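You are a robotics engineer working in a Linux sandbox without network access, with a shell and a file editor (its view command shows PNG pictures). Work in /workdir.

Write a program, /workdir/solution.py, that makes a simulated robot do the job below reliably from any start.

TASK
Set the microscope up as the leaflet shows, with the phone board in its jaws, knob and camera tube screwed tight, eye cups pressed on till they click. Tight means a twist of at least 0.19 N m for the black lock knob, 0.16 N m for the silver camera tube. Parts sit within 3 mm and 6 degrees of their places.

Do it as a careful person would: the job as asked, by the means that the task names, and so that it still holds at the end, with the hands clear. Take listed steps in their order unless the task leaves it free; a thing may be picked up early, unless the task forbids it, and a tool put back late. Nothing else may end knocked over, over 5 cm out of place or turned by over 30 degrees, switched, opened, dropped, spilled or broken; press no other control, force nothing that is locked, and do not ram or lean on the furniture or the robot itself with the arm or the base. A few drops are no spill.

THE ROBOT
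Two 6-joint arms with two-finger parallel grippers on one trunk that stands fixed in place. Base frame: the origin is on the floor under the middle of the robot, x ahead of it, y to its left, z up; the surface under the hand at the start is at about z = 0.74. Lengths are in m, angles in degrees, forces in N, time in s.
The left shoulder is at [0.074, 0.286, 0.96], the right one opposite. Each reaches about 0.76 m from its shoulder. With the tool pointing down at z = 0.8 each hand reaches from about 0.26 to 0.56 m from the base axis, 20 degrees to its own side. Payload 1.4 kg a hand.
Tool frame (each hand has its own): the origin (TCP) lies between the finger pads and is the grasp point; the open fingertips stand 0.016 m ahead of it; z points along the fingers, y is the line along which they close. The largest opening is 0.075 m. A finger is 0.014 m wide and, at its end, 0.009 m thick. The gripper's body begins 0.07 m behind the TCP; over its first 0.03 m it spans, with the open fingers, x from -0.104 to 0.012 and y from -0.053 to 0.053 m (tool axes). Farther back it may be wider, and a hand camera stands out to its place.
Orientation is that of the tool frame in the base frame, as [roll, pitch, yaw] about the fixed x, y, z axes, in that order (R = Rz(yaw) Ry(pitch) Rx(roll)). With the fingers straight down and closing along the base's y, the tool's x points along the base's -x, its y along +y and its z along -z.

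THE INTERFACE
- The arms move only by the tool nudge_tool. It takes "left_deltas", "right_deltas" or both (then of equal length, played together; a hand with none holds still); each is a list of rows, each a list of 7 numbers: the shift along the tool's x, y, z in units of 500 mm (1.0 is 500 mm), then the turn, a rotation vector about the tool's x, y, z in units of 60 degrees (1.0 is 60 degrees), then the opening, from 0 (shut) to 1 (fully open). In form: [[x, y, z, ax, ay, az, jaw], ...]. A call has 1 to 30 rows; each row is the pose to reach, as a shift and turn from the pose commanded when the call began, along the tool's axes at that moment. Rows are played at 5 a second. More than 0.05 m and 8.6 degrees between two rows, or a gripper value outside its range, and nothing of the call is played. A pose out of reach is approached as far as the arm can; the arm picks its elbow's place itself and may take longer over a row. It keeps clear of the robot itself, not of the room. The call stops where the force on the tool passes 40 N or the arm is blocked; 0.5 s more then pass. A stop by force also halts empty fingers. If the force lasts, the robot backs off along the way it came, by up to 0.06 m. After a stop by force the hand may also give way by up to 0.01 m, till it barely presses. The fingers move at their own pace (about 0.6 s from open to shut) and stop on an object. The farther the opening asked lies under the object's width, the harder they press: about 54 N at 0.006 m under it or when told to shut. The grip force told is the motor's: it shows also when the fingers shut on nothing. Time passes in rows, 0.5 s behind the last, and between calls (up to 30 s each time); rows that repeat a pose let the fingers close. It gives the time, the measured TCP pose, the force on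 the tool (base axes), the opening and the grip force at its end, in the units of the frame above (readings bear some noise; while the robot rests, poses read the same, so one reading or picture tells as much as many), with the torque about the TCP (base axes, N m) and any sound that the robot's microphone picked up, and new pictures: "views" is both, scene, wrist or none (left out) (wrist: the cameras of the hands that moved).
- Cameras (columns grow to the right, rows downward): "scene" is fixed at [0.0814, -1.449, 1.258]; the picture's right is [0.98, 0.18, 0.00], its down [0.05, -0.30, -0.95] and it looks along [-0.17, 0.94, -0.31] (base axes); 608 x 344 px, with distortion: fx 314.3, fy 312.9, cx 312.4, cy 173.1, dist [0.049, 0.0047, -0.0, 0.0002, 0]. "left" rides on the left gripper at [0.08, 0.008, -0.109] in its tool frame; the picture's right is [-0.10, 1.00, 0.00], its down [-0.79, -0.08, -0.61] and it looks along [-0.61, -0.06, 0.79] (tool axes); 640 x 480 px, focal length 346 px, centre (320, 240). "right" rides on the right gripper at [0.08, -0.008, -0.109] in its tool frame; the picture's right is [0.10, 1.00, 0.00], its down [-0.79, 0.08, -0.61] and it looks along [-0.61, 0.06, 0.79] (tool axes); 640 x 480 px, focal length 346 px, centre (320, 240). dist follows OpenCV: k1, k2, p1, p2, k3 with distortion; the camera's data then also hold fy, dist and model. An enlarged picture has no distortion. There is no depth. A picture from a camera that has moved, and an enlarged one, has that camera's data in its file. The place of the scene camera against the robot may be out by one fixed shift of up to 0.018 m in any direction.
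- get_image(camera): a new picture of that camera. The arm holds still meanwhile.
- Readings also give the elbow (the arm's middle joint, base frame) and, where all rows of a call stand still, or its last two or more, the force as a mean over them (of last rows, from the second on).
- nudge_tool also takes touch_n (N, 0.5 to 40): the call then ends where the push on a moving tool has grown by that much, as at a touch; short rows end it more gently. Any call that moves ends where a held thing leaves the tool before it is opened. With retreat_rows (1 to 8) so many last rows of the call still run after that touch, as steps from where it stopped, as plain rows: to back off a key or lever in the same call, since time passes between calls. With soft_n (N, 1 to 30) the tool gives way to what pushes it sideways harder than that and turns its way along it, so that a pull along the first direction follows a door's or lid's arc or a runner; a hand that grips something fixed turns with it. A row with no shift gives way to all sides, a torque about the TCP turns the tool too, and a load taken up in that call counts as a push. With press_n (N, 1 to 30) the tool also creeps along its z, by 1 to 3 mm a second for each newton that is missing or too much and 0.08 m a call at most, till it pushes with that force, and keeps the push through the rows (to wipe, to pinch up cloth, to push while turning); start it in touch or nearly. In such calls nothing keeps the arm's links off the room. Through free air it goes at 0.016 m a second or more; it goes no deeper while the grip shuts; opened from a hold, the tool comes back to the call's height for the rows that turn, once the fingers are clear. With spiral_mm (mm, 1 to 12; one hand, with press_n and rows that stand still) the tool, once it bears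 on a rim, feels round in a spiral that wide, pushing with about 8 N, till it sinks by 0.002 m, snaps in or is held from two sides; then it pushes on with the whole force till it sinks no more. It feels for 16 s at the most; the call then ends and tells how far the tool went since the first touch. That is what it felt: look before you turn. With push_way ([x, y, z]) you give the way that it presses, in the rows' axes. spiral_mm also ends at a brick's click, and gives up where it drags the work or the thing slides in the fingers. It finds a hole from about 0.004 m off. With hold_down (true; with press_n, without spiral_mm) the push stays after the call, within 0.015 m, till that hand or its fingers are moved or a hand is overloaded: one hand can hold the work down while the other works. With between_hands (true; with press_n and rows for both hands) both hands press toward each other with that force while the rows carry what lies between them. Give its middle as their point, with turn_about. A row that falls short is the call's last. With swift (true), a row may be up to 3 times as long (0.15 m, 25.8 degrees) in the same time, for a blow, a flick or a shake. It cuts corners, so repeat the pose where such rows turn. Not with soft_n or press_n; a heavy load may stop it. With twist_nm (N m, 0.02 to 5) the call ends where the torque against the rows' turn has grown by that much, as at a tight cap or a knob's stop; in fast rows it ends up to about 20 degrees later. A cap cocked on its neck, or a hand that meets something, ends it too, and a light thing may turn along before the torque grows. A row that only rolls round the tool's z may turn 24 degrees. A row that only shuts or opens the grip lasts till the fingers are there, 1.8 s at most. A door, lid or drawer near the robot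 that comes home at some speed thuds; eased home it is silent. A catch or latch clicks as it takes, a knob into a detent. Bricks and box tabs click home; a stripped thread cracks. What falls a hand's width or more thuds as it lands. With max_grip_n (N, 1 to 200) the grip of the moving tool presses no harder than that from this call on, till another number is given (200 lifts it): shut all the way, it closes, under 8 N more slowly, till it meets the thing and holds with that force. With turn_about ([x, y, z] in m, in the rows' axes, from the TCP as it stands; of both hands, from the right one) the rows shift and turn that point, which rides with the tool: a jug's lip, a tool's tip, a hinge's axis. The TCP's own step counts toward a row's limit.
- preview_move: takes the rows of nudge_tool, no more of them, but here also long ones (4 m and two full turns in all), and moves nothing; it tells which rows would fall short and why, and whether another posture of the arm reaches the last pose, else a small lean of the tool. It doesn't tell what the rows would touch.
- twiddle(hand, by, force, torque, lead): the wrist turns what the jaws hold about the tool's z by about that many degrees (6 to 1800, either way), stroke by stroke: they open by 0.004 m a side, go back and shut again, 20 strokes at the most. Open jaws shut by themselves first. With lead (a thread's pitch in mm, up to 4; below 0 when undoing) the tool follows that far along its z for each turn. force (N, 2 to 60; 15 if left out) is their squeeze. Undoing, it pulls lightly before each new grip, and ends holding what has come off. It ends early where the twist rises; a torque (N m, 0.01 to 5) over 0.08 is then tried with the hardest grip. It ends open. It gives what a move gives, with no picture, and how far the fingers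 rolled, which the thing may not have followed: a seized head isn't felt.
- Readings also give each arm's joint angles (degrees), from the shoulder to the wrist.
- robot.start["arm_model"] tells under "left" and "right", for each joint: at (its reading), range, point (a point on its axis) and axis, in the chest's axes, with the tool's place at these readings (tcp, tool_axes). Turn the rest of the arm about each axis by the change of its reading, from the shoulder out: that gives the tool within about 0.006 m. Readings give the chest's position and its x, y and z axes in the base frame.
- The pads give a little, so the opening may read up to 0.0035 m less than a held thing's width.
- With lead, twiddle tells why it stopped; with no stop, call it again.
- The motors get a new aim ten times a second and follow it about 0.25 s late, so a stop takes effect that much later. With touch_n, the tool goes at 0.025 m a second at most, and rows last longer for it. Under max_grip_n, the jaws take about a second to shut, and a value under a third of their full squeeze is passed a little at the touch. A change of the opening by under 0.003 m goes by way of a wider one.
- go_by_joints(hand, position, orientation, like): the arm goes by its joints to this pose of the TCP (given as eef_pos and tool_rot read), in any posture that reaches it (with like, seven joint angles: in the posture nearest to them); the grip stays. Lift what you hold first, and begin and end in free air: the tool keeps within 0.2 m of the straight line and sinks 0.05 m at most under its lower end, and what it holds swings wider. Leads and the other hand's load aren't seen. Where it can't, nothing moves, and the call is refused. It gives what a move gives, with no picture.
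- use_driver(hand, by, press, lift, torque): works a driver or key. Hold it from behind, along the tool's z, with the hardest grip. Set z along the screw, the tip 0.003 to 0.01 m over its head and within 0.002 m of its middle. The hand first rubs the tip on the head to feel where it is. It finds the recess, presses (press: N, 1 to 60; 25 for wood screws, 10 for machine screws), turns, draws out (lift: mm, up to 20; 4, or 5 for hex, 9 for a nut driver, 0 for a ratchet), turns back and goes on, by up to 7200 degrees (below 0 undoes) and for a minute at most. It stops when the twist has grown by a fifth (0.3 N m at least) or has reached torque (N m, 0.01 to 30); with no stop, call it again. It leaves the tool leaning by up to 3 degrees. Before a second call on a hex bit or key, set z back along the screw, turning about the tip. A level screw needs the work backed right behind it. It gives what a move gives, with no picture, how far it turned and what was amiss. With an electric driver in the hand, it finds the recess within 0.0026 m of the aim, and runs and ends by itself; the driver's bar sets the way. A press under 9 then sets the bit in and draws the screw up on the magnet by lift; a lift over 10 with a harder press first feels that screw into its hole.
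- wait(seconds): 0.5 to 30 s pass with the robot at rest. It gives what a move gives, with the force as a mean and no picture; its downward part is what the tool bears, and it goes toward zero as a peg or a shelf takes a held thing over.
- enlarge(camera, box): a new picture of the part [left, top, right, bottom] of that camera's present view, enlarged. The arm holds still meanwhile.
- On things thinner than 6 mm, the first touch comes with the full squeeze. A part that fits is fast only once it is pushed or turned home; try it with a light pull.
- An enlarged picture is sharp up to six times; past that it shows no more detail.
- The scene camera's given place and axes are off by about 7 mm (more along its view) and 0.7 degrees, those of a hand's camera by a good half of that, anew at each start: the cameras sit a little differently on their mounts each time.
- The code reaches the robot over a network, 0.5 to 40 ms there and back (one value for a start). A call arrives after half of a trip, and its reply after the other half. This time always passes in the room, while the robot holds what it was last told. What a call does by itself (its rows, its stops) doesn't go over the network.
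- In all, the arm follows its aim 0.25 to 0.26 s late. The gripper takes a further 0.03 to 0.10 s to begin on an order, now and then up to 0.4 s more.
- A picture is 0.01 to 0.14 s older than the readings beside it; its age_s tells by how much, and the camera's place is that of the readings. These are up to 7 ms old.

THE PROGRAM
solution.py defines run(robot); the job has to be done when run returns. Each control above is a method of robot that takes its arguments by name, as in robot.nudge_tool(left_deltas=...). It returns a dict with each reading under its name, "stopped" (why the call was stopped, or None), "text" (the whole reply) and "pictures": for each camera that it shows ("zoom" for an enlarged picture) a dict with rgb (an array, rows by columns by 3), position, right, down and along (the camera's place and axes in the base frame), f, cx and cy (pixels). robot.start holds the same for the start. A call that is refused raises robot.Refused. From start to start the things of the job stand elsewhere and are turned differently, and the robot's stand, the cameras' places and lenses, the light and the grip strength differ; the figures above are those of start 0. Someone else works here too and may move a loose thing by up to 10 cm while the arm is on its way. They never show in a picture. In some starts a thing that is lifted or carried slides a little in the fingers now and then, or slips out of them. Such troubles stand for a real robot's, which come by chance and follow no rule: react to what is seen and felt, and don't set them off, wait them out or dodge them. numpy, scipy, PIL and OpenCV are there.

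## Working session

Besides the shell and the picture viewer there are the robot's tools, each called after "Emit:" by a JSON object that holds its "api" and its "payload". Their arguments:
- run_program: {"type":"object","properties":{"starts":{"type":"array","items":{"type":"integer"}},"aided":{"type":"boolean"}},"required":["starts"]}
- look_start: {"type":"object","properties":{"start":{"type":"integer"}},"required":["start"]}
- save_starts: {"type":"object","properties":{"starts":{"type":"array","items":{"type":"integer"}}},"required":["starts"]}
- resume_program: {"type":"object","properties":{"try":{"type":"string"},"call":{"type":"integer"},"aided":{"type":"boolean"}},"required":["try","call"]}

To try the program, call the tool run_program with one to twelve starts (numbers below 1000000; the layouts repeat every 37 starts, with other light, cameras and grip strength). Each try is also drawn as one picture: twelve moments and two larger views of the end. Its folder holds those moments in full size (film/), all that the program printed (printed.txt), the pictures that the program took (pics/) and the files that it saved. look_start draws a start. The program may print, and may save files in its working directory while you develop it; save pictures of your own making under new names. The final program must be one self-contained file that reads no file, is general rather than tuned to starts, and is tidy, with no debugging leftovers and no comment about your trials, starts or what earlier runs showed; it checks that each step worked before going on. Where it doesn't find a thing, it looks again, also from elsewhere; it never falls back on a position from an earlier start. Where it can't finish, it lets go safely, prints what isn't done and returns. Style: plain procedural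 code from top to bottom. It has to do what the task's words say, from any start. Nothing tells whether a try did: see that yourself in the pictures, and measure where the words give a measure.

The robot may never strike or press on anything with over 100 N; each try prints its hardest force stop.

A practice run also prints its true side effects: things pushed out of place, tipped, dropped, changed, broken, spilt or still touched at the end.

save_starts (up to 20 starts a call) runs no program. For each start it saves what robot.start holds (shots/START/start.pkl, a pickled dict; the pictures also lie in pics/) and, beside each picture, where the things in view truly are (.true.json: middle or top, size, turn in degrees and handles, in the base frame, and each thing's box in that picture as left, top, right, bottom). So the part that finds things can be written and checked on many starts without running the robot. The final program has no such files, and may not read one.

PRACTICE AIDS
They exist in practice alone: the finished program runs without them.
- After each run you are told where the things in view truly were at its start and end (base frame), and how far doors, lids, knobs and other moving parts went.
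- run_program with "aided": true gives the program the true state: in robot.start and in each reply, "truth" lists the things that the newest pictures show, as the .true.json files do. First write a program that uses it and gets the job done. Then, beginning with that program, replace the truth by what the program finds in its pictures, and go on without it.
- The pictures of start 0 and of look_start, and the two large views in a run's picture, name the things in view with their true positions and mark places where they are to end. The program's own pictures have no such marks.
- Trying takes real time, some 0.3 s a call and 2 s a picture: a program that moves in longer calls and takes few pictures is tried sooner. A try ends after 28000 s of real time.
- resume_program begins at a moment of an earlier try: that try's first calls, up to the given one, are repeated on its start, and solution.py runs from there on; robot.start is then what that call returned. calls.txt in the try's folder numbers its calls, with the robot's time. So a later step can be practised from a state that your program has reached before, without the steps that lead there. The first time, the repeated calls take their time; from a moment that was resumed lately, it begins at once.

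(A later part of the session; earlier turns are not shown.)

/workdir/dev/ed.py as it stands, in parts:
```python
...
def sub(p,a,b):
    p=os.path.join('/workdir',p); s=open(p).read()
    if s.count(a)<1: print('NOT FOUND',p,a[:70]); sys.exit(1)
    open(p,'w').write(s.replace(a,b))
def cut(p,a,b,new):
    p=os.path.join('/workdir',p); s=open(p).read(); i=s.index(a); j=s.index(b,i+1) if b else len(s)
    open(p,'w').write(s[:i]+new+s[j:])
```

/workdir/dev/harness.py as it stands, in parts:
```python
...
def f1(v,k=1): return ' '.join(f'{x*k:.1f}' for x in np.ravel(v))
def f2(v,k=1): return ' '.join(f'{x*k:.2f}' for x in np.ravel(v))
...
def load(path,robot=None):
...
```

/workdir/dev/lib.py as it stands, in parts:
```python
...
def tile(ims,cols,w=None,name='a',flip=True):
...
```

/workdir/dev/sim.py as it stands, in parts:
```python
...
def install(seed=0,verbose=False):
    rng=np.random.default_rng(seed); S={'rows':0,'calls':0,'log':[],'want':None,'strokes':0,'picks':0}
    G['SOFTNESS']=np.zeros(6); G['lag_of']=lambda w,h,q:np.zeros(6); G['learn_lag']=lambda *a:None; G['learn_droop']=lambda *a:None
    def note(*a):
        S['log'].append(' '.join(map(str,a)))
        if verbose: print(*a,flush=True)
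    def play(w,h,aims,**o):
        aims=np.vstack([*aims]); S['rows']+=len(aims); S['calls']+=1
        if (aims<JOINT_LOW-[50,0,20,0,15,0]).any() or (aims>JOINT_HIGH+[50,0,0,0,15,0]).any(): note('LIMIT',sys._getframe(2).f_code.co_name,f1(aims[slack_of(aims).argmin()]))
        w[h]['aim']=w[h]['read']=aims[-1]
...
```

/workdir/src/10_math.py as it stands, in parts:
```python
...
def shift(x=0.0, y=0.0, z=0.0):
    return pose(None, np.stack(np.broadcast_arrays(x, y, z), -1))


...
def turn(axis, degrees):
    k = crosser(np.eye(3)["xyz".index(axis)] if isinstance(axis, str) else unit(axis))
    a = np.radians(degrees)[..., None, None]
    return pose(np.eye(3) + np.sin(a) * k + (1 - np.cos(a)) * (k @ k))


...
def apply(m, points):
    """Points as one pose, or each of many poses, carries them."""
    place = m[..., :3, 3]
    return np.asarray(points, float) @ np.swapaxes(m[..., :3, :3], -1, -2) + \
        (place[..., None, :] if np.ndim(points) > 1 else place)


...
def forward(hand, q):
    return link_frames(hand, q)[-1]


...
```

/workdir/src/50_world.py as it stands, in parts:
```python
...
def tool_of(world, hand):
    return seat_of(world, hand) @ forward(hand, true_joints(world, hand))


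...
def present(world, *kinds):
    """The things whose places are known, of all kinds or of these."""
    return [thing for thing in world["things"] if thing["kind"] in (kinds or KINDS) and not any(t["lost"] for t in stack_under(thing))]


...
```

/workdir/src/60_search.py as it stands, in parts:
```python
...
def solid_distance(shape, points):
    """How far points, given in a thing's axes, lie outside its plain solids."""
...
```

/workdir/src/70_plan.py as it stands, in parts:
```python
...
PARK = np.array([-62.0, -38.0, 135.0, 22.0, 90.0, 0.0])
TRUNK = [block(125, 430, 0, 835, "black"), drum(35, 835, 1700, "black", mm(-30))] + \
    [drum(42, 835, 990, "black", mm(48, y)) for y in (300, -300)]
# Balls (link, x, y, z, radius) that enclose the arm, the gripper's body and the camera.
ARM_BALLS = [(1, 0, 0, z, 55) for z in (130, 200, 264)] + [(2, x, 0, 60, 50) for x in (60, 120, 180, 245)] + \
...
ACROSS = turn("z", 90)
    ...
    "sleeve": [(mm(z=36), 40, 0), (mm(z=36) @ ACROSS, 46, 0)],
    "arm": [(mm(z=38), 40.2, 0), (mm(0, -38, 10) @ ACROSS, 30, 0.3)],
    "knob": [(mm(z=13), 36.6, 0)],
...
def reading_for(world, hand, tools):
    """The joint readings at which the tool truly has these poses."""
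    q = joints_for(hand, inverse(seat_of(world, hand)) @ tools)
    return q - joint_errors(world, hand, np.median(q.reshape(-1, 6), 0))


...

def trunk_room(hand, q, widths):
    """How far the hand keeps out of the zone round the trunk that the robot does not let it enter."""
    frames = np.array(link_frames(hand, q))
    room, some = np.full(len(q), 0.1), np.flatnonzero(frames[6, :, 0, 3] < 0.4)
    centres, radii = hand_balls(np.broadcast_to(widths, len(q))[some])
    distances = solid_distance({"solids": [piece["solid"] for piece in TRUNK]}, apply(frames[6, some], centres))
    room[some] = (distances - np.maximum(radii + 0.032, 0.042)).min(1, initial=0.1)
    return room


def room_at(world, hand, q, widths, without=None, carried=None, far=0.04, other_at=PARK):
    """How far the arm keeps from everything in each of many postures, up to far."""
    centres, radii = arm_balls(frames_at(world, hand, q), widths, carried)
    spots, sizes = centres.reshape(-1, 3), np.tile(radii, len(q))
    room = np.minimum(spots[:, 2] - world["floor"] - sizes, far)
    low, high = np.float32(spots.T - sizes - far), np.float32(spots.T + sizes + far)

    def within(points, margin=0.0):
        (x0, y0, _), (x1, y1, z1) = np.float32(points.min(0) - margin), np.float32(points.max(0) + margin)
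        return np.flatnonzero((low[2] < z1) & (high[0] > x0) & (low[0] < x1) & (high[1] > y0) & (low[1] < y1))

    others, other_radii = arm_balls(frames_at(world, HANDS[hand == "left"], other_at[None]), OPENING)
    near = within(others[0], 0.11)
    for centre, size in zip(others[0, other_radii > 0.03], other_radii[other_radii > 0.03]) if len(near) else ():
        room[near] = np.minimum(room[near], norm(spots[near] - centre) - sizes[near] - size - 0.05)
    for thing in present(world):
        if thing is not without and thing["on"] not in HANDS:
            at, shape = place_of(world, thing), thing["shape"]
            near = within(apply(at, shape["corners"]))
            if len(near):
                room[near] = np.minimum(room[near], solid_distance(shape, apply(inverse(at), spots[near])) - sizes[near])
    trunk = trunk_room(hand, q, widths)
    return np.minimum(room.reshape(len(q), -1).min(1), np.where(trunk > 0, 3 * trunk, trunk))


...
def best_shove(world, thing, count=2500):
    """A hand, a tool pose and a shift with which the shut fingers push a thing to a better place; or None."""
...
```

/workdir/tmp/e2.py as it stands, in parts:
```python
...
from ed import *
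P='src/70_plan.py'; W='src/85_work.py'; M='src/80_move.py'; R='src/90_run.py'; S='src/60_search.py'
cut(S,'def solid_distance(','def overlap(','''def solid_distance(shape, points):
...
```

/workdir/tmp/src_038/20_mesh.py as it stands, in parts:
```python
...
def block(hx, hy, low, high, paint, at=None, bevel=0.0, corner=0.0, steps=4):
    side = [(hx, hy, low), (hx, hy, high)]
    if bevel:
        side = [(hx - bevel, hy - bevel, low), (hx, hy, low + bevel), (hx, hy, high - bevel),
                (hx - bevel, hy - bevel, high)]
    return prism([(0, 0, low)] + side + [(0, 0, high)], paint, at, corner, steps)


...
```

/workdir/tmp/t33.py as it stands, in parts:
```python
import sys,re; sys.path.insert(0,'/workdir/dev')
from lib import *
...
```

```bash
cd /workdir && cp -r src tmp/src_040 && cat > tmp/e1.py <<'E'
import sys; sys.path.insert(0,'/workdir/dev')
from ed import *
P='src/70_plan.py'
cut(P,'def trunk_room(','def room_at(','''def trunk_room(hand, q, widths):
    """How far the hand keeps out of the zone round the trunk that the robot does not let it enter."""
    tools, rods = forward(hand, q), np.array(GUARD_RODS) * MM
    room, some = np.full(len(q), 0.1), np.flatnonzero(tools[:, 0, 3] < 0.4)
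    balls = np.linspace(rods[:, [0, 1, 2, 6]], rods[:, 3:7], 4)
    centres = balls[..., :3] + np.broadcast_to(widths, len(q))[some, None, None, None] * np.outer(rods[:, 7] > 0, [0, 0.5, 0])
    centres = np.concatenate([centres, centres * [1, -1, 1]], 1).reshape(len(some), 2 * balls.size // 4, 3)
    distances = solid_distance({"solids": [piece["solid"] for piece in TRUNK]}, apply(tools[some], centres))
    room[some] = (distances - np.tile(balls[..., 3].ravel(), 2) - 0.001).min(1, initial=0.1)
    return room


''')
sub(P,'''# Balls (link''','''# Rods (two ends, radius, whether it goes with a finger) round one half of the hand, which the robot keeps off its trunk.
GUARD_RODS = [(112, 0, -120, 107, 24, -125, 27, 0), (-65, 10, -86, -31, 11, -77, 80, 0), (-67, 37, -117, -20, 36, -117, 53, 0),
              (-9, 1, 22, 7, 27, -62, 36, 1), (-87, 19, -53, -1, 14, -24, 47, 1)]
# Balls (link''')
sub(P,'TRUNK = [block(125, 430, 0, 835, "black")','TRUNK = [block(125, 415, 0, 845, "black")')
sub(P,'''"arm": [(mm(z=38), 40.2, 0), (mm(0, -38, 10) @ ACROSS, 30, 0.3)],''','''"arm": [(mm(z=38), 40.2, 0)] + [(mm(0, y, 11) @ ACROSS, 30, 0.3) for y in (-33, -38)],''')
E
cat dev/ed.py; python tmp/e1.py; cat > tmp/t36.py <<'E'
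exec(open('tmp/t33.py').read().split('def dist')[0])
Q=np.array([(A[min(k-1,29)]+A[k-2])/2 for A,w,k in D]); r=trunk_room('left',Q,W)/MM
for w in (0,.075): print(w,np.percentile(r[(W==w)&~ok],[0,2,10,50,90,98,100]))
E
python tmp/t36.py; grep -n "trunk_shape" -A4 src/35_kinds.py; sed -n 1,118p src/30_parts.py | grep -n "def lamp_pieces" -B3 -A12;  grep -n "def arm_pieces" -A12 src/30_parts.py; grep -n "def rest_poses" -A28 src/*.py | cut -d- -f3-
```

```text
import os,sys
def sub(p,a,b):
    p=os.path.join('/workdir',p); s=open(p).read()
    if s.count(a)<1: print('NOT FOUND',p,a[:70]); sys.exit(1)
    open(p,'w').write(s.replace(a,b))
def cut(p,a,b,new):
    p=os.path.join('/workdir',p); s=open(p).read(); i=s.index(a); j=s.index(b,i+1) if b else len(s)
    open(p,'w').write(s[:i]+new+s[j:])
[11. 13. 18. 21. 26. 31.]
0 [-26.2045 -13.3739  -5.6272  -1.802    0.5256   2.9644   9.0241]
0.075 [-24.8002 -12.7182  -4.3818  -1.3712   0.5833   2.7845   5.4188]
76:def trunk_shape():
77-    return build([block(162, 440, 800, 840, "hand")])
78-
79-
80-def likenesses(kind):
41-            block(7, 10, 1, 3, "black", mm(19, 4))]
42-
43-
44:def lamp_pieces():
45-    return [block(6, 6, 0, 18, "silver", bevel=1), block(9, 9, 17, 45.2, "black", bevel=1.4, corner=1.41, steps=1),
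46-            drum(3.5, 45, 66.5, "silver", sides=8), drum(3.5, 0, 18, "silver", mm(z=66.5) @ turn("x", 53), sides=8),
47-            lathe([(0, -19.7), (5, -19.7), (8, -14.7), (8, 0), (0, 0)], "black", LAMP_HEAD, 20)]
48-
49-
50-def column_pieces():
51-    return [prism([(0, 0, 0), (12.7, 9.7, 0), (15, 12, 2.3), (15, 12, 143.8), (12.7, 9.7, 146), (0, 0, 146)], "silver"),
52-            drum(4, 146, 154, "steel", sides=16)]
53-
54-
55-def sleeve_pieces():
56-    return [collar(23, 20, 7.5, 0, 48, 2.4, 2.2, "black")]
59:def arm_pieces():
60-    ring = [(27.5, 0), (35, 0), (35, 19.7), (30.5, 19.7), (27.5, 16.7), (27.5, 0)]
61-    pieces = [collar(23.1, 20.1, 7.7, 0, 50, 2.5, 2.3, "blue"), lathe(ring, "blue", mm(0, -105), 36),
62-              block(15, 27, 0, 18.6, "blue", mm(0, -47))]
63-    for s in (1, -1):
64-        pieces.append(drum(15.6, 23, 37.2, "black", mm(z=28) @ turn("y", 90 * s), bevel=1, sides=20))
65-        pieces.append(block(2.6, 5, 18.6, 29.5, "blue", mm(s * 11.2, -58)))
66-    return pieces
67-
68-
69-def knob_pieces():
70-    return [drum(18.3, 0.5, 17.5, "black")]
71-
src/35_kinds.py:86:def rest_poses(kind):
    """The ways in which a thing can lie on a flat surface, upright first, and by how many degrees each stands a tip."""
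    shape, centre = shape_of(kind), shape_of(kind)["centre"]
    planes = np.unique(ConvexHull(shape["points"]).equations.round(5), axis=0)
    heights = -planes[:, :3] @ centre - planes[:, 3]
    downs, rests, firmness = [], [], []
    for k in np.argsort(planes[:, 2] + heights * 1e-3):
        down = unit(planes[k, :3])
        others = planes[angle_between(planes[:, :3], down) > 0.5]
        slants = np.sin(np.radians(angle_between(others[:, :3], down)))
        margin = (-(others[:, :3] @ (centre + down * heights[k]) + others[:, 3]) / np.maximum(slants, 1e-6)).min()
        if margin > -1e-5 and all(angle_between(likenesses(kind)[:, :3, :3] @ down, old).min() > 12 for old in downs):
            downs.append(down)
            axis = np.cross(down, -UP)
            lying = turn(axis if norm(axis) > 1e-4 else "x", angle_between(down, -UP))
            middle = apply(lying, shape["middle"])
            rests.append(shift(-middle[0], -middle[1], -apply(lying, shape["points"])[:, 2].min()) @ lying)
            firmness.append(np.degrees(np.arctan2(margin, heights[k])))
    return rests, firmness
```

```bash
cd /workdir && cat > tmp/e1.py <<'E'
import sys; sys.path.insert(0,'/workdir/dev')
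from ed import *
P='src/70_plan.py'
cut(P,'def trunk_room(','def room_at(','''def trunk_room(hand, q, widths):
    """How far the hand keeps out of the zone round the trunk that the robot does not let it enter."""
    tools = forward(hand, q)
    room, some = np.full(len(q), 0.1), np.flatnonzero(tools[:, 0, 3] < 0.4)
    centres = GUARD_BALLS[:, :3] * MM + np.broadcast_to(widths, len(q))[some, None, None] * np.outer(GUARD_BALLS[:, 4], [0, 0.5, 0])
    distances = solid_distance({"solids": [piece["solid"] for piece in TRUNK]}, apply(tools[some], centres * [1, SIDE[hand], 1]))
    room[some] = (distances - GUARD_BALLS[:, 3] * MM).min(1, initial=0.1)
    return room


''')
cut(P,'# Rods (two','# Balls (link','''# Rows of balls (x, y, z, radius, the finger that it goes with) round the left hand, which the robot keeps off its trunk.
GUARD_BALLS = np.vstack([np.linspace((110, -9, -123, 28, 0), (108, 26, -124, 28, 0), 3)] + [
    np.linspace(*ends, 4) * [1, side, 1, 1, side] for side in (1, -1) for ends in (
        ((-65, 10, -86, 81, 0), (-31, 11, -77, 81, 0)), ((-67, 37, -117, 54, 0), (-20, 36, -117, 54, 0)),
        ((-9, 1, 22, 37, 1), (7, 27, -62, 37, 1)), ((-87, 19, -53, 48, 1), (-1, 14, -24, 48, 1)))])
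''')
E
python tmp/e1.py; python tmp/t36.py; grep -n "^SIDE" src/*.py; (python dev/sim.py -s0 6; python dev/sim.py -s6 1;  python dev/sim.py -s3 16) & python dev/sim.py -s1,3 3 4 5; wait
```

```text
[11. 13. 18. 21. 26. 31.]
0 [-22.7113  -8.1949  -3.8575  -1.7643   0.6661   4.7524   8.5871]
0.075 [-25.1925  -7.099   -3.2976  -1.3125   0.7919   3.3861   5.4188]
src/10_math.py:17:SIDE = {"left": 1, "right": -1}
6 6s rows 0 calls 0: plate [noshove plate 205.4 -302.0, no way was found to , FAILED]
3 49s rows 957 calls 86: jaw+2 27s; lamp+3 22s
16 79s rows 1053 calls 86: lamp+6 79s [skew 5.2, SHOVE lamp 209.2 -67.5]
4 88s rows 1322 calls 104: jaw+3 58s; lamp+4 30s [ASIDE sleeve, ASIDE camera, skew 3.1]
5 43s rows 738 calls 67: jaw 18s [noshove jaw 559.5 122.6, no way was found to , FAILED]; lamp+4 25sTraceback (most recent call last):
  File "/workdir/dev/sim.py", line 79, in <module>
    out=dry(w,S,steps,keep='dry'+run.split('start')[-1] if '.' not in run else None)
  File "/workdir/dev/sim.py", line 62, in dry
    try: G['do_step'](w,*step)
         ~~~~~~~~~~~~^^^^^^^^^
  File "/workdir/src/90_run.py", line 54, in do_step
    fit_one(world, parts, free_seats(world, kind, host_kind, poses), depth * MM)
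    ~~~~~~~^^^^^^^^^^^^^^^^^^^^^^^^^^^^^^^^^^^^^^^^^^^^^^^^^^^^^^^^^^^^^^^^^^^^^
  File "/workdir/src/85_work.py", line 505, in fit_one
    elif not any((move := next_move(world, thing, goals, pushy=True)) and make_room(world, thing, move) or shove(world, thing)
             ~~~^^^^^^^^^^^^^^^^^^^^^^^^^^^^^^^^^^^^^^^^^^^^^^^^^^^^^^^^^^^^^^^^^^^^^^^^^^^^^^^^^^^^^^^^^^^^^^^^^^^^^^^^^^^^^^
                 for thing in parts):
                 ^^^^^^^^^^^^^^^^^^^
  File "/workdir/src/85_work.py", line 505, in <genexpr>
    elif not any((move := next_move(world, thing, goals, pushy=True)) and make_room(world, thing, move) or shove(world, thing)
                                                                                                           ~~~~~^^^^^^^^^^^^^^
  File "/workdir/dev/harness.py", line 49, in g
    r=f(*a,**k)
  File "/workdir/src/85_work.py", line 321, in shove
    travel(world, hand, reading_for(world, hand, shift(z=0.04) @ tool))
    ~~~~~~^^^^^^^^^^^^^^^^^^^^^^^^^^^^^^^^^^^^^^^^^^^^^^^^^^^^^^^^^^^^^
  File "/workdir/src/80_move.py", line 93, in travel
    play(world, hand, aims)
    ~~~~^^^^^^^^^^^^^^^^^^^
  File "/workdir/dev/sim.py", line 15, in play
    w[h]['width']=max(w[h]['jaw']*OPENING,S['want'] if w[h]['jaw']==0 else 0)
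                  ~~~^^^^^^^^^^^^^^^^^^^^^^^^^^^^^^^^^^^^^^^^^^^^^^^^^^^^^^^^
TypeError: '>' not supported between instances of 'NoneType' and 'float'
```

```bash
cd /workdir && sed -i "s/'want':None/'want':0./" dev/sim.py && cat dev/why.py dev/top.py; sed -n 1,42p src/30_parts.py; python dev/why.py 6:f0 5:f1; python dev/top.py 6:f0:.25,-.3 5:f1:.55,.12
```

```text
"""why.py STATE STEP : why is there no move"""
import sys; sys.path.insert(0,'/workdir/dev')
from harness import *
from collections import Counter
def blockers(w,thing,hand,stops,L):
    outs=np.array([stops[k]['way']*(stops[k]['travel']+.02) for k in L['stop']]); c=Counter()
    wide=L['opening']
    bad={}
    for name,P,least in (('at',L['tool'],.0015),('out',pose(None,outs)@L['tool'],.005),('back',L['tool']@shift(z=-BACK_OFF),.005)):
        q=reading_for(w,hand,P); bad['lim']=bad.get('lim',False)|(slack_of(q)<2); bad['trunk']=bad.get('trunk',False)|(3*trunk_room(hand,q,wide)<least)
        C,r=arm_balls(frames_at(w,hand,q),wide); bad['table']=bad.get('table',False)|((C[...,2]-TABLE-r).min(1)<least)
        for t in present(w):
            if t is not thing: bad[t['kind']]=bad.get(t['kind'],False)|((solid_distance(t['shape'],apply(inverse(place_of(w,t)),C))-r).min(1)<least)
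    return Counter('+'.join(k for k in bad if bad[k][i]) or 'ok' for i in range(len(L))).most_common(40)
def why(w,step):
    kind=step[0]; goals=seat_stations(w,kind,free_seats(w,*step[:3]),step[3]*MM)
    for thing in [t for t in w['things'] if t['kind']==kind and not t['fitted']]:
        print(kind,f1(middle_of(w,thing),1e3),'tilt',f1(angle_between(place_of(w,thing)[:3,2],UP)),'yaw',f1(heading(place_of(w,thing))),'base',f1(present(w,'base')[0]['at'][:2,3],1e3),f1(heading(present(w,'base')[0]['at'])))
        g,wd,gp=grasps_of(kind); stops=[station(place_of(w,thing),travel=thing['sunk'])]+goals
        L=np.concatenate(links_at(w,thing,stops,0,g,wd)+[skewed_links(w,thing,g,wd)])
        for s in range(len(stops)):
            for h,hand in enumerate(HANDS):
                l=L[(L['stop']==s)&(L['hand']==h)]
                if len(l):
                    b=blockers(w,thing,hand,stops,l); b=sorted(b,key=lambda x:(x[0]!='ok',x[0].count('+'),-x[1]))[:6]
                    print('  stop',s,hand,len(l),' '.join(f'{k}:{v}' for k,v in b))
if __name__=='__main__':
    for a in sys.argv[1:]:
        s,i=a.split(':'); w=load(f'/workdir/tmp/dry{s}_{i}.pkl' if '/' not in s else s)[1]; why(w,STEPS[int(i)])
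"""top.py S:STEP:x,y .. : plan view of a world round a place (x up, y left), 50 mm grid"""
import sys; sys.path.insert(0,'/workdir/dev')
from harness import *
def plan(w,c,half=.13,n=300):
    im=np.full((n,n,3),255,np.uint8); P=lambda p:np.int32(np.stack([(c[1]-p[...,1]),(c[0]-p[...,0])],-1)/half*n/2+n/2)
    for g in np.arange(-.7,.9,.05):
        cv2.line(im,P(np.array([g,-1])),P(np.array([g,1])),(235,235,235)); cv2.line(im,P(np.array([-1,g])),P(np.array([1,g])),(235,235,235))
    cv2.line(im,P(np.array([.167,-.47])),P(np.array([.167,.47])),(0,0,255))
    F=[]
    for t in present(w):
        at=place_of(w,t); pts=apply(at,t['shape']['points'])
        for f,p,nn in zip(t['shape']['faces'],t['shape']['paints'],t['shape']['normals']@at[:3,:3].T):
            if nn[2]>.05: F.append((pts[f][:,2].mean()+1e-4*(PALETTE[p].sum()<150),P(pts[f]),tuple(map(int,np.clip(PALETTE[p][::-1]*(.6+.4*nn[2])+20,0,235)))))
    for z,p,col in sorted(F,key=lambda f:f[0]): cv2.fillConvexPoly(im,p,col)
    cv2.rectangle(im,(0,0),(n-1,n-1),0); return im
if __name__=='__main__':
    ims=[]
    for a in sys.argv[1:]:
        s,i,c=a.split(':'); w=load(f'/workdir/tmp/dry{s}_{i}.pkl' if '/' not in s else s)[1]; ims.append((a,plan(w,eval(c))))
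    tile(ims,4,flip=False)


FINGER = ((-64, -75, 20), (-45.8, -57.5, 19.7), (-10.1, -29.4, 6.6), (4.4, -17.5, 4.6), (16.3, -4.4, 2.7))
LAMP_HEAD = mm(0, -29.2, 67.2) @ turn("x", 127.5)
BODY_HEAD = mm(0, -41.2, 117.7) @ turn("x", 25)


def extrude(profile, low, high, paint, at):
    """A profile in x and z, drawn out along y."""
    middle = np.mean(profile, 0)
    rings = [[(*middle, -high)] * len(profile), [(*p, -high) for p in profile],
             [(*p, -low) for p in profile], [(*middle, -low)] * len(profile)]
    return loft(rings, paint, at @ turn("x", 90))


def base_pieces():
    pieces = [block(95, 103.5, 0, 20, "blue", bevel=1.8, corner=14),
              collar(23.1, 20.1, 7.7, 20, 66, 2.5, 2.3, "blue", mm(0, 71.5))]
    for s in (1, -1):
        pieces.append(collar(10.6, 10.6, 4.2, 20, 38, 1.9, 2.2, "black", mm(s * 72, 33.5)))
        for t in (1, -1):
            pieces.append(block(1.85, 5, 20, 24.2, "black", mm(s * 57.45, -33.5 + t * 23.6)))
            pieces.append(block(6.85, 1.85, 20, 24.2, "black", mm(s * 52.45, -33.5 + t * 30.45)))
    return pieces


def plate_pieces():
    return [block(55, 28, 0, 10, "white", corner=2.5, steps=2)] + [patch(4.3, 4.3, 10, "hole", mm(x)) for x in (42, -42)]


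def jaw_pieces():
    stop = [(18.5, 18), (23, 18), (23, 23.3), (20.9, 23.3), (18.5, 21)]
    return [block(4, 4, 0, 9.8, "silver", mm(-2.6), bevel=0.8), block(10, 23, 9, 18, "brown"),
            filling(extrude([(-10, 18), (4, 18), (4, 23.4), (0.5, 27), (-10, 27)], -23, 23, "brown", mm()),
                    block(7, 23, 18, 27, "brown", mm(-3))),
            extrude(stop, -10, -4, "brown", turn("z", 90)), extrude(stop, 4, 10, "brown", turn("z", -90))]


def board_pieces():
    return [block(34.5, 18, 0, 1, "green", corner=1.2, steps=1), block(14.8, 17.2, 1, 4, "beige", mm(-7)),
            block(7, 10, 1, 3, "black", mm(19, 4))]
Traceback (most recent call last):
  File "/workdir/dev/why.py", line 29, in <module>
    s,i=a.split(':'); w=load(f'/workdir/tmp/dry{s}_{i}.pkl' if '/' not in s else s)[1]; why(w,STEPS[int(i)])
                                                                                                    ~~~^^^
ValueError: invalid literal for int() with base 10: 'f0'
```

```bash
cd /workdir && sed -i "s/STEPS\[int(i)\]/STEPS[int(i.strip('f'))]/" dev/why.py;  python dev/why.py 6:f0 5:f1
```

```text
plate 205.4 -302.0 744.7 tilt 0.2 yaw 84.9 base 265.4 -128.2 -93.9
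  stop 0 left 22 trunk:9 trunk+base:8 trunk+table:2 trunk+table+base:3
  stop 0 right 495 trunk:420 trunk+table:47 lim+trunk:15 trunk+base:10 trunk+table+base:2 lim+trunk+table:1
  stop 1 left 43 ok:8 base:17 eyepiece:1 base+eyepiece:14 lim+base:3
  stop 1 right 78 ok:14 base:46 base+eyepiece:14 table+base:2 table+base+eyepiece:2
jaw 559.5 122.6 749.3 tilt 88.9 yaw 118.6 base 408.0 -130.2 178.1
  stop 0 left 729 tray:519 lim+tray:151 table+tray:51 tray+lamp:3 lim+table+tray:3 table+tray+lamp:2
  stop 1 left 76 ok:15 plate:40 trunk:4 base+plate:8 tray+plate:4 table+plate:1
  stop 1 right 146 ok:30 plate:49 lim:2 trunk:1 base:1 base+plate:51
```

View /workdir/tmp/a.png

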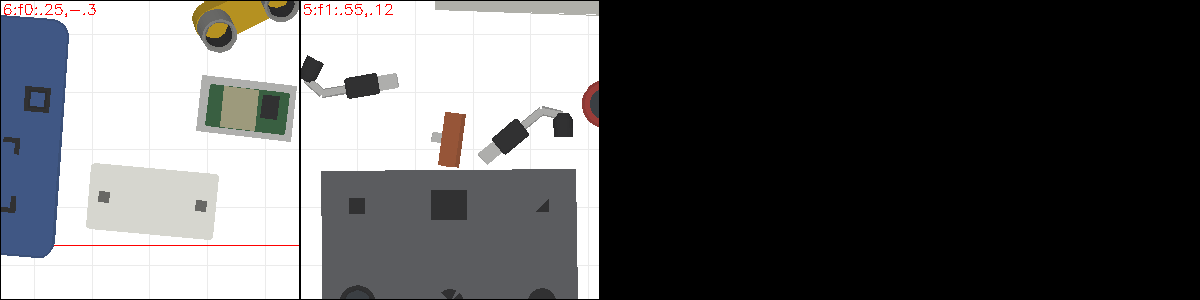

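```bash
cd /workdir && cat > tmp/t37.py <<'E'
import sys; sys.path.insert(0,'/workdir/dev')
from harness import *
for s,k,i in (('6_f0','plate',0),('5_f1','jaw',None)):
    w=load(f'/workdir/tmp/dry{s}.pkl')[1]; t=[t for t in present(w,k) if not t['fitted']][0]
    for n in (2500,30000):
        t0=time.time(); r=best_shove(w,t,n); print(s,n,r and (r[0],f1(r[1][:3,3],1e3),f2(r[1][:3,2]),f2(r[1][:3,0]),f1(r[2],1e3)),time.time()-t0)
    print(f1(tool_of(w,'right')[:3,3]-forward('right',w['right']['read'])[:3,3],1e3))
    T=shift(.2,-.3,.76)@turn('y',180); q=reading_for(w,'right',T[None]); print(f1(forward('right',q)[0,:3,3],1e3))
E
python tmp/t37.py
```

```text
6_f0 2500 None 2.72025465965271
6_f0 30000 ('right', '187.1 -233.1 758.6', '0.00 -0.00 -1.00', '-0.98 0.21 -0.00', '17.7 -17.7 0.0') 9.124230146408081
-12.1 2.8 -13.3
209.8 -295.1 761.8
5_f1 2500 ('left', '574.7 92.8 762.9', '0.16 0.24 -0.96', '0.05 -0.97 -0.24', '0.0 45.0 0.0') 0.949429988861084
5_f1 30000 ('left', '571.2 98.8 761.6', '0.41 -0.29 -0.86', '0.03 0.95 -0.30', '0.0 45.0 0.0') 3.8361825942993164
-4.6 -5.9 4.8
194.9 -295.8 757.9
```

```bash
cd /workdir && cat dev/ev.py; python dev/ev.py 034_start{0,3,4,5,7,9,10} 038_start{1,6,8,11,12,13,14,15,16,17,18,19} 2>&1 | cut -c1-330
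```

```text
"""ev.py RUN.. : survey result against truth"""
import sys; sys.path.insert(0,'/workdir/dev')
from harness import *
import lay,glob
def truths(run):
    s=int(run.split('start')[1])%37
    T=list(lay.things(s)) if s<20 else []
    for t in pickle.load(open(f'/workdir/runs/{run}/truth.pkl','rb')).values():
        if not any(u['name']==t['name'] and norm(np.array(u['centre'])-t['centre'])<.02 for u in T): T.append(t)
    return T
NAME2=dict(NAME,**{'label feeder':'box','microscope carton':'carton','board stand':'stand'})
def aligned(w,T):
    P=[(middle_of(w,t)[:2],np.array(u['centre'][:2])) for t in present(w) for u in T if NAME2.get(u['name'])==t['kind'] and t['kind'] not in BYSTANDERS and norm(middle_of(w,t)-u['centre'])<.04]
    a,b=(np.array(v)@[1,1j] for v in zip(*P)); r=((a-a.mean())*np.conj(b-b.mean())).sum(); r/=abs(r)
    out=[]
    for u in T:
        z=(complex(*u['centre'][:2])-b.mean())*r+a.mean()
        out.append(dict(u,kind=NAME2.get(u['name']),centre=np.array([z.real,z.imag,u['centre'][2]]),yaw=u['yaw']+np.degrees(np.angle(r))+180*(u['name']=='brown board jaw')))
    return out
def load_search(run):
    views,w=pickle.load(open(sorted(glob.glob(f'/workdir/runs/{run}/search*.pkl'),key=os.path.getmtime)[0],'rb'))
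    for t in w['things']: t['shape']=shape_of(t['kind'])
    for v in views: v['tones']=cv2.GaussianBlur(tones_of(v['rgb'].astype(np.float32)),(0,0),.7)
    return views,w
def report(w,T):
    out=[]; T=aligned(w,T)
    for t in w['things']:
        if t['lost']: out.append('LOST '+t['kind']); continue
        U=[u for u in T if NAME2.get(u['name'])==t['kind']]
        if not U: continue
        u=min(U,key=lambda u:norm(middle_of(w,t)-u['centre'])); d=middle_of(w,t)-u['centre']
        n=KINDS[t['kind']][1] if t['kind'] not in('carton','tray') else 2
        dy=(heading(t['at'])-u['yaw']+180/n)%(360/n)-180/n
        tilt=angle_between(t['at'][:3,2],UP)
        if norm(d)>(.008 if not u['tilt'] else .03) or abs(tilt-u['tilt'])>6 or (abs(dy)>6 and n<=2 and not u['tilt']): out.append(f"{t['kind']}{'?' if len(U)<1+(t['kind'] in PAIRS) and norm(d)>.04 else ''} d {f1(d,1e3)} dyaw {dy:.0f} tilt {tilt:.0f}/{u['tilt']} at {f1(middle_of(w,t)[:2],1e3)}")
    return '; '.join(out)
if __name__=='__main__':
    for run in sys.argv[1:]:
        run=run.rstrip('/').split('/')[-1]
        try: n,w=load(f'/workdir/runs/{run}/s0.pkl')
        except FileNotFoundError: print(run,'no state'); continue
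        print(run,report(w,truths(run)))
034_start0 box d 10.3 8.9 -1.5 dyaw 3 tilt 0/0 at 424.5 593.2; jaw? d 27.5 568.2 0.6 dyaw -46 tilt 0/0 at 278.8 380.4
034_start3 
034_start4 jaw? d -310.3 20.6 -0.0 dyaw 159 tilt 179/0 at 202.9 158.7
034_start5 
034_start7 
034_start9 
034_start10 jaw d -0.1 1.0 -0.4 dyaw -0 tilt 48/41 at 458.0 359.5; lamp? d -320.7 350.9 -0.3 dyaw 63 tilt 91/90 at 204.2 303.0
038_start1 jaw d -2.3 2.2 -0.2 dyaw 1 tilt 17/0 at 415.3 -44.0; lamp d 5.4 -0.7 -9.9 dyaw -3 tilt 64/52 at 596.2 73.6
038_start6 
038_start8 
038_start11 jaw d -1.0 2.3 -4.1 dyaw -2 tilt 41/0 at 318.4 396.6
038_start12 LOST cup
038_start13 
038_start14 LOST carton; cup? d 93.1 42.8 0.4 dyaw 5 tilt 0/0 at 464.6 263.0
038_start15 jaw? d -229.5 488.0 0.1 dyaw 141 tilt 0/0 at 216.4 416.6; LOST eyepiece
038_start16 LOST column; jaw d 0.3 4.1 8.2 dyaw -1 tilt 18/0 at 311.6 205.7
038_start17 
038_start18 LOST sleeve
038_start19 jaw d -1.4 -0.1 -3.5 dyaw 16 tilt 26/35 at 503.4 184.0
```

```bash
cd /workdir && cat src/40_fit.py | sed -n 1,218p | grep -v '^\s*$' | awk '/^def /{p=0} /^def (match|make_view|cast|sample)\(/{p=1} p' ; cat tmp/t10.py
```

```text
def make_view(picture, camera):
    """A picture with its camera's pose. Colours are kept as brightness and two colour differences."""
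    rgb = picture["rgb"].astype(np.float32)
    return {"rgb": picture["rgb"], "tones": cv2.GaussianBlur(tones_of(rgb), (0, 0), 0.7), "camera": camera,
            "f": float(picture["f"]), "centre": np.array([picture["cx"], picture["cy"]], float) - 0.5,
            "size": np.array(rgb.shape[1::-1])}
def sample(image, pixels):
    flat = pixels.reshape(len(pixels), -1, 2).astype(np.float32)
    values = cv2.remap(image, flat, None, cv2.INTER_LINEAR, borderMode=cv2.BORDER_REPLICATE)
    return values.reshape(pixels.shape[:-1] + image.shape[2:])
def cast(scene, rays):
    """Depth, paint, normal and owner of what each ray meets first; scene lists (shape, pose in the camera)."""
    depth, paint = np.full(len(rays), np.inf), np.full(len(rays), PAINT["table"])
    normal, owner = np.zeros((len(rays), 3)), np.full(len(rays), -1)
    ways = unit(rays)
    for index, (shape, at) in enumerate(scene):
        middle = apply(at, shape["middle"])
        near = np.flatnonzero(middle @ middle - np.maximum(ways @ middle, 0) ** 2 < shape["radius"] ** 2)
        if not len(near):
            continue
        corners, normals = apply(at, shape["points"])[shape["faces"]], shape["normals"] @ at[:3, :3].T
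        offsets = (normals * corners[:, 0]).sum(1)
        front = np.flatnonzero(offsets < 0)
        walls = np.cross(corners[front], np.roll(corners[front], -1, 1)).astype(np.float32)
        some = rays[near].astype(np.float32)
        inside = some @ walls[:, 0].T <= 0
        for k in (1, 2, 3):
            inside &= some @ walls[:, k].T <= 0
        ray, face = np.nonzero(inside)
        ray, face = near[ray], front[face]
        hit = offsets[face] / np.minimum((rays[ray] * normals[face]).sum(1), -1e-9)
        np.minimum.at(depth, ray, hit)
        first = hit == depth[ray]
        ray, face = ray[first], face[first]
        paint[ray], normal[ray], owner[ray] = shape["paints"][face], normals[face], index
    return depth, paint, normal, owner
def match(view, scene, index, spread, most=200):
    """Fits one member of the scene, whose pose is known to within spread, to the picture's edges."""
    shape, start = scene[index]
    scene, at, prior = list(scene), start, np.linalg.inv(spread)
    line = outline(view, scene, index, most // 2)
    if line is None:
        return None
    slopes = edge_slopes(view, line, at)
    doubt = np.sqrt(np.percentile(((slopes @ spread) * slopes).sum(1), 80))
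    grain = np.hypot(0.7, 0.00025 * view["f"] / max(apply(at, shape["middle"])[2], 0.05))
    stages = [(0, 6)] * int(doubt > 2.5 * grain) + [(18, 8)] * int(doubt > 10 * grain) + \
        [(8, 4)] * int(doubt > 1.5 * grain) + [(4, 2), (2.5, 1.2)]
    for reach, scale in stages:
        found = find_edges(view, line, round(reach * grain)) if reach else \
            find_shift(view, line, int(min(3 * doubt, 130)), doubt)
        for _ in range(4):
            miss, weight = edge_misses(view, line, at, found, scale * grain)
            slopes = edge_slopes(view, line, at)
            trust = weight * min(1, 70 / len(miss)) / (0.6 * scale * grain) ** 2
            information, pull = slopes.T @ (slopes * trust[:, None]), slopes.T @ (trust * miss)
            step = np.linalg.solve(information + prior, pull - prior @ to_twist(inverse(start) @ at))
            at = at @ from_twist(step)
        scene[index] = shape, at
        line = outline(view, scene, index, most)
        if line is None:
            return None
    weight = edge_misses(view, line, at, find_edges(view, line, round(2.5 * grain)), 2 * grain)[1]
    moved = to_twist(inverse(start) @ at)
    softer = np.linalg.inv(np.eye(6) + information @ model_spread(shape, at))
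    tempered = np.linalg.solve(softer @ information + prior, softer @ (information + prior) @ moved)
    slid = norm(project(view, apply(at, line["points"])) - project(view, apply(start, line["points"]))).mean()
    return {"at": at, "information": softer @ information, "moved": tempered, "surprise": np.sqrt(tempered @ prior @ tempered),
            "fit": np.average(weight, weights=sureness(line["change"])), "shown": line["shown"],
            "length": line["length"], "slid": slid}
import sys; sys.path.insert(0,'/workdir/dev')
from ev import *
args=sys.argv[1:]; kinds=PARTS
if not args[0][0].isdigit(): kinds=tuple(args.pop(0).split(','))
for run in args:
    views,w=load_search(run); w1=load(f'/workdir/runs/{run}/s0.pkl')[1]; T=aligned(w1,truths(run))
    if kinds is not PARTS:
        for t,u in zip(w['things'],w1['things']):
            if t['kind'] in PARTS+('stand',) and t['kind'] not in kinds and t['lost']: t.update(at=u['at'],lost=u['lost'])
    log=[]; j=G['judge']
    def jj(w,views,kind,at,*a):
        r=j(w,views,kind,at,*a); m=apply(r[1],shape_of(kind)['middle'])
        log.append((kind,r[0],m,angle_between(r[1][:3,2],UP))); return r
    G['judge']=jj; t0=time.time()
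    found=G['search'](w,views,kinds,BENCH); G['judge']=j; t1=time.time()
    if kinds is PARTS: review(w,views,found); w['floor']=TABLE; pickle.dump((49,w),open(f'/workdir/tmp/w{run.split("start")[1]}.pkl','wb'))
    s=''
    for kind in set(kinds)-{'arm','body'}:
        U=[u for u in T if u['kind']==kind]; L=[l for l in log if l[0]==kind]
        good=lambda l,u:norm(l[2]-u['centre'])<.015 and abs(l[3]-u['tilt'])<10
        tr=[max([l[1] for l in L if good(l,u)]+[0]) for u in U]
        fa=max([l for l in L if not any(good(l,u) for u in U) and (len(U)>(kind in PAIRS) or any(norm(l[2]-u['centre'])<.02 for u in U))]+[(0,0,np.zeros(3),0)],key=lambda l:l[1])
        if min(tr+[1])<.45 or fa[1]>.75*min(tr+[1]): s+=f" {kind} {'/'.join(f'{x:.2f}'[1:] for x in tr)}|{f'{fa[1]:.2f}'[1:]}"+(f"@{fa[2][0]:.2f},{fa[2][1]:.2f},{fa[3]:.0f}" if fa[1]>.25 else '')
    print(run.split('start')[1],f'{t1-t0:.0f}s',report(w,truths(run)).replace('LOST carton',''),'||',s,flush=True)
```

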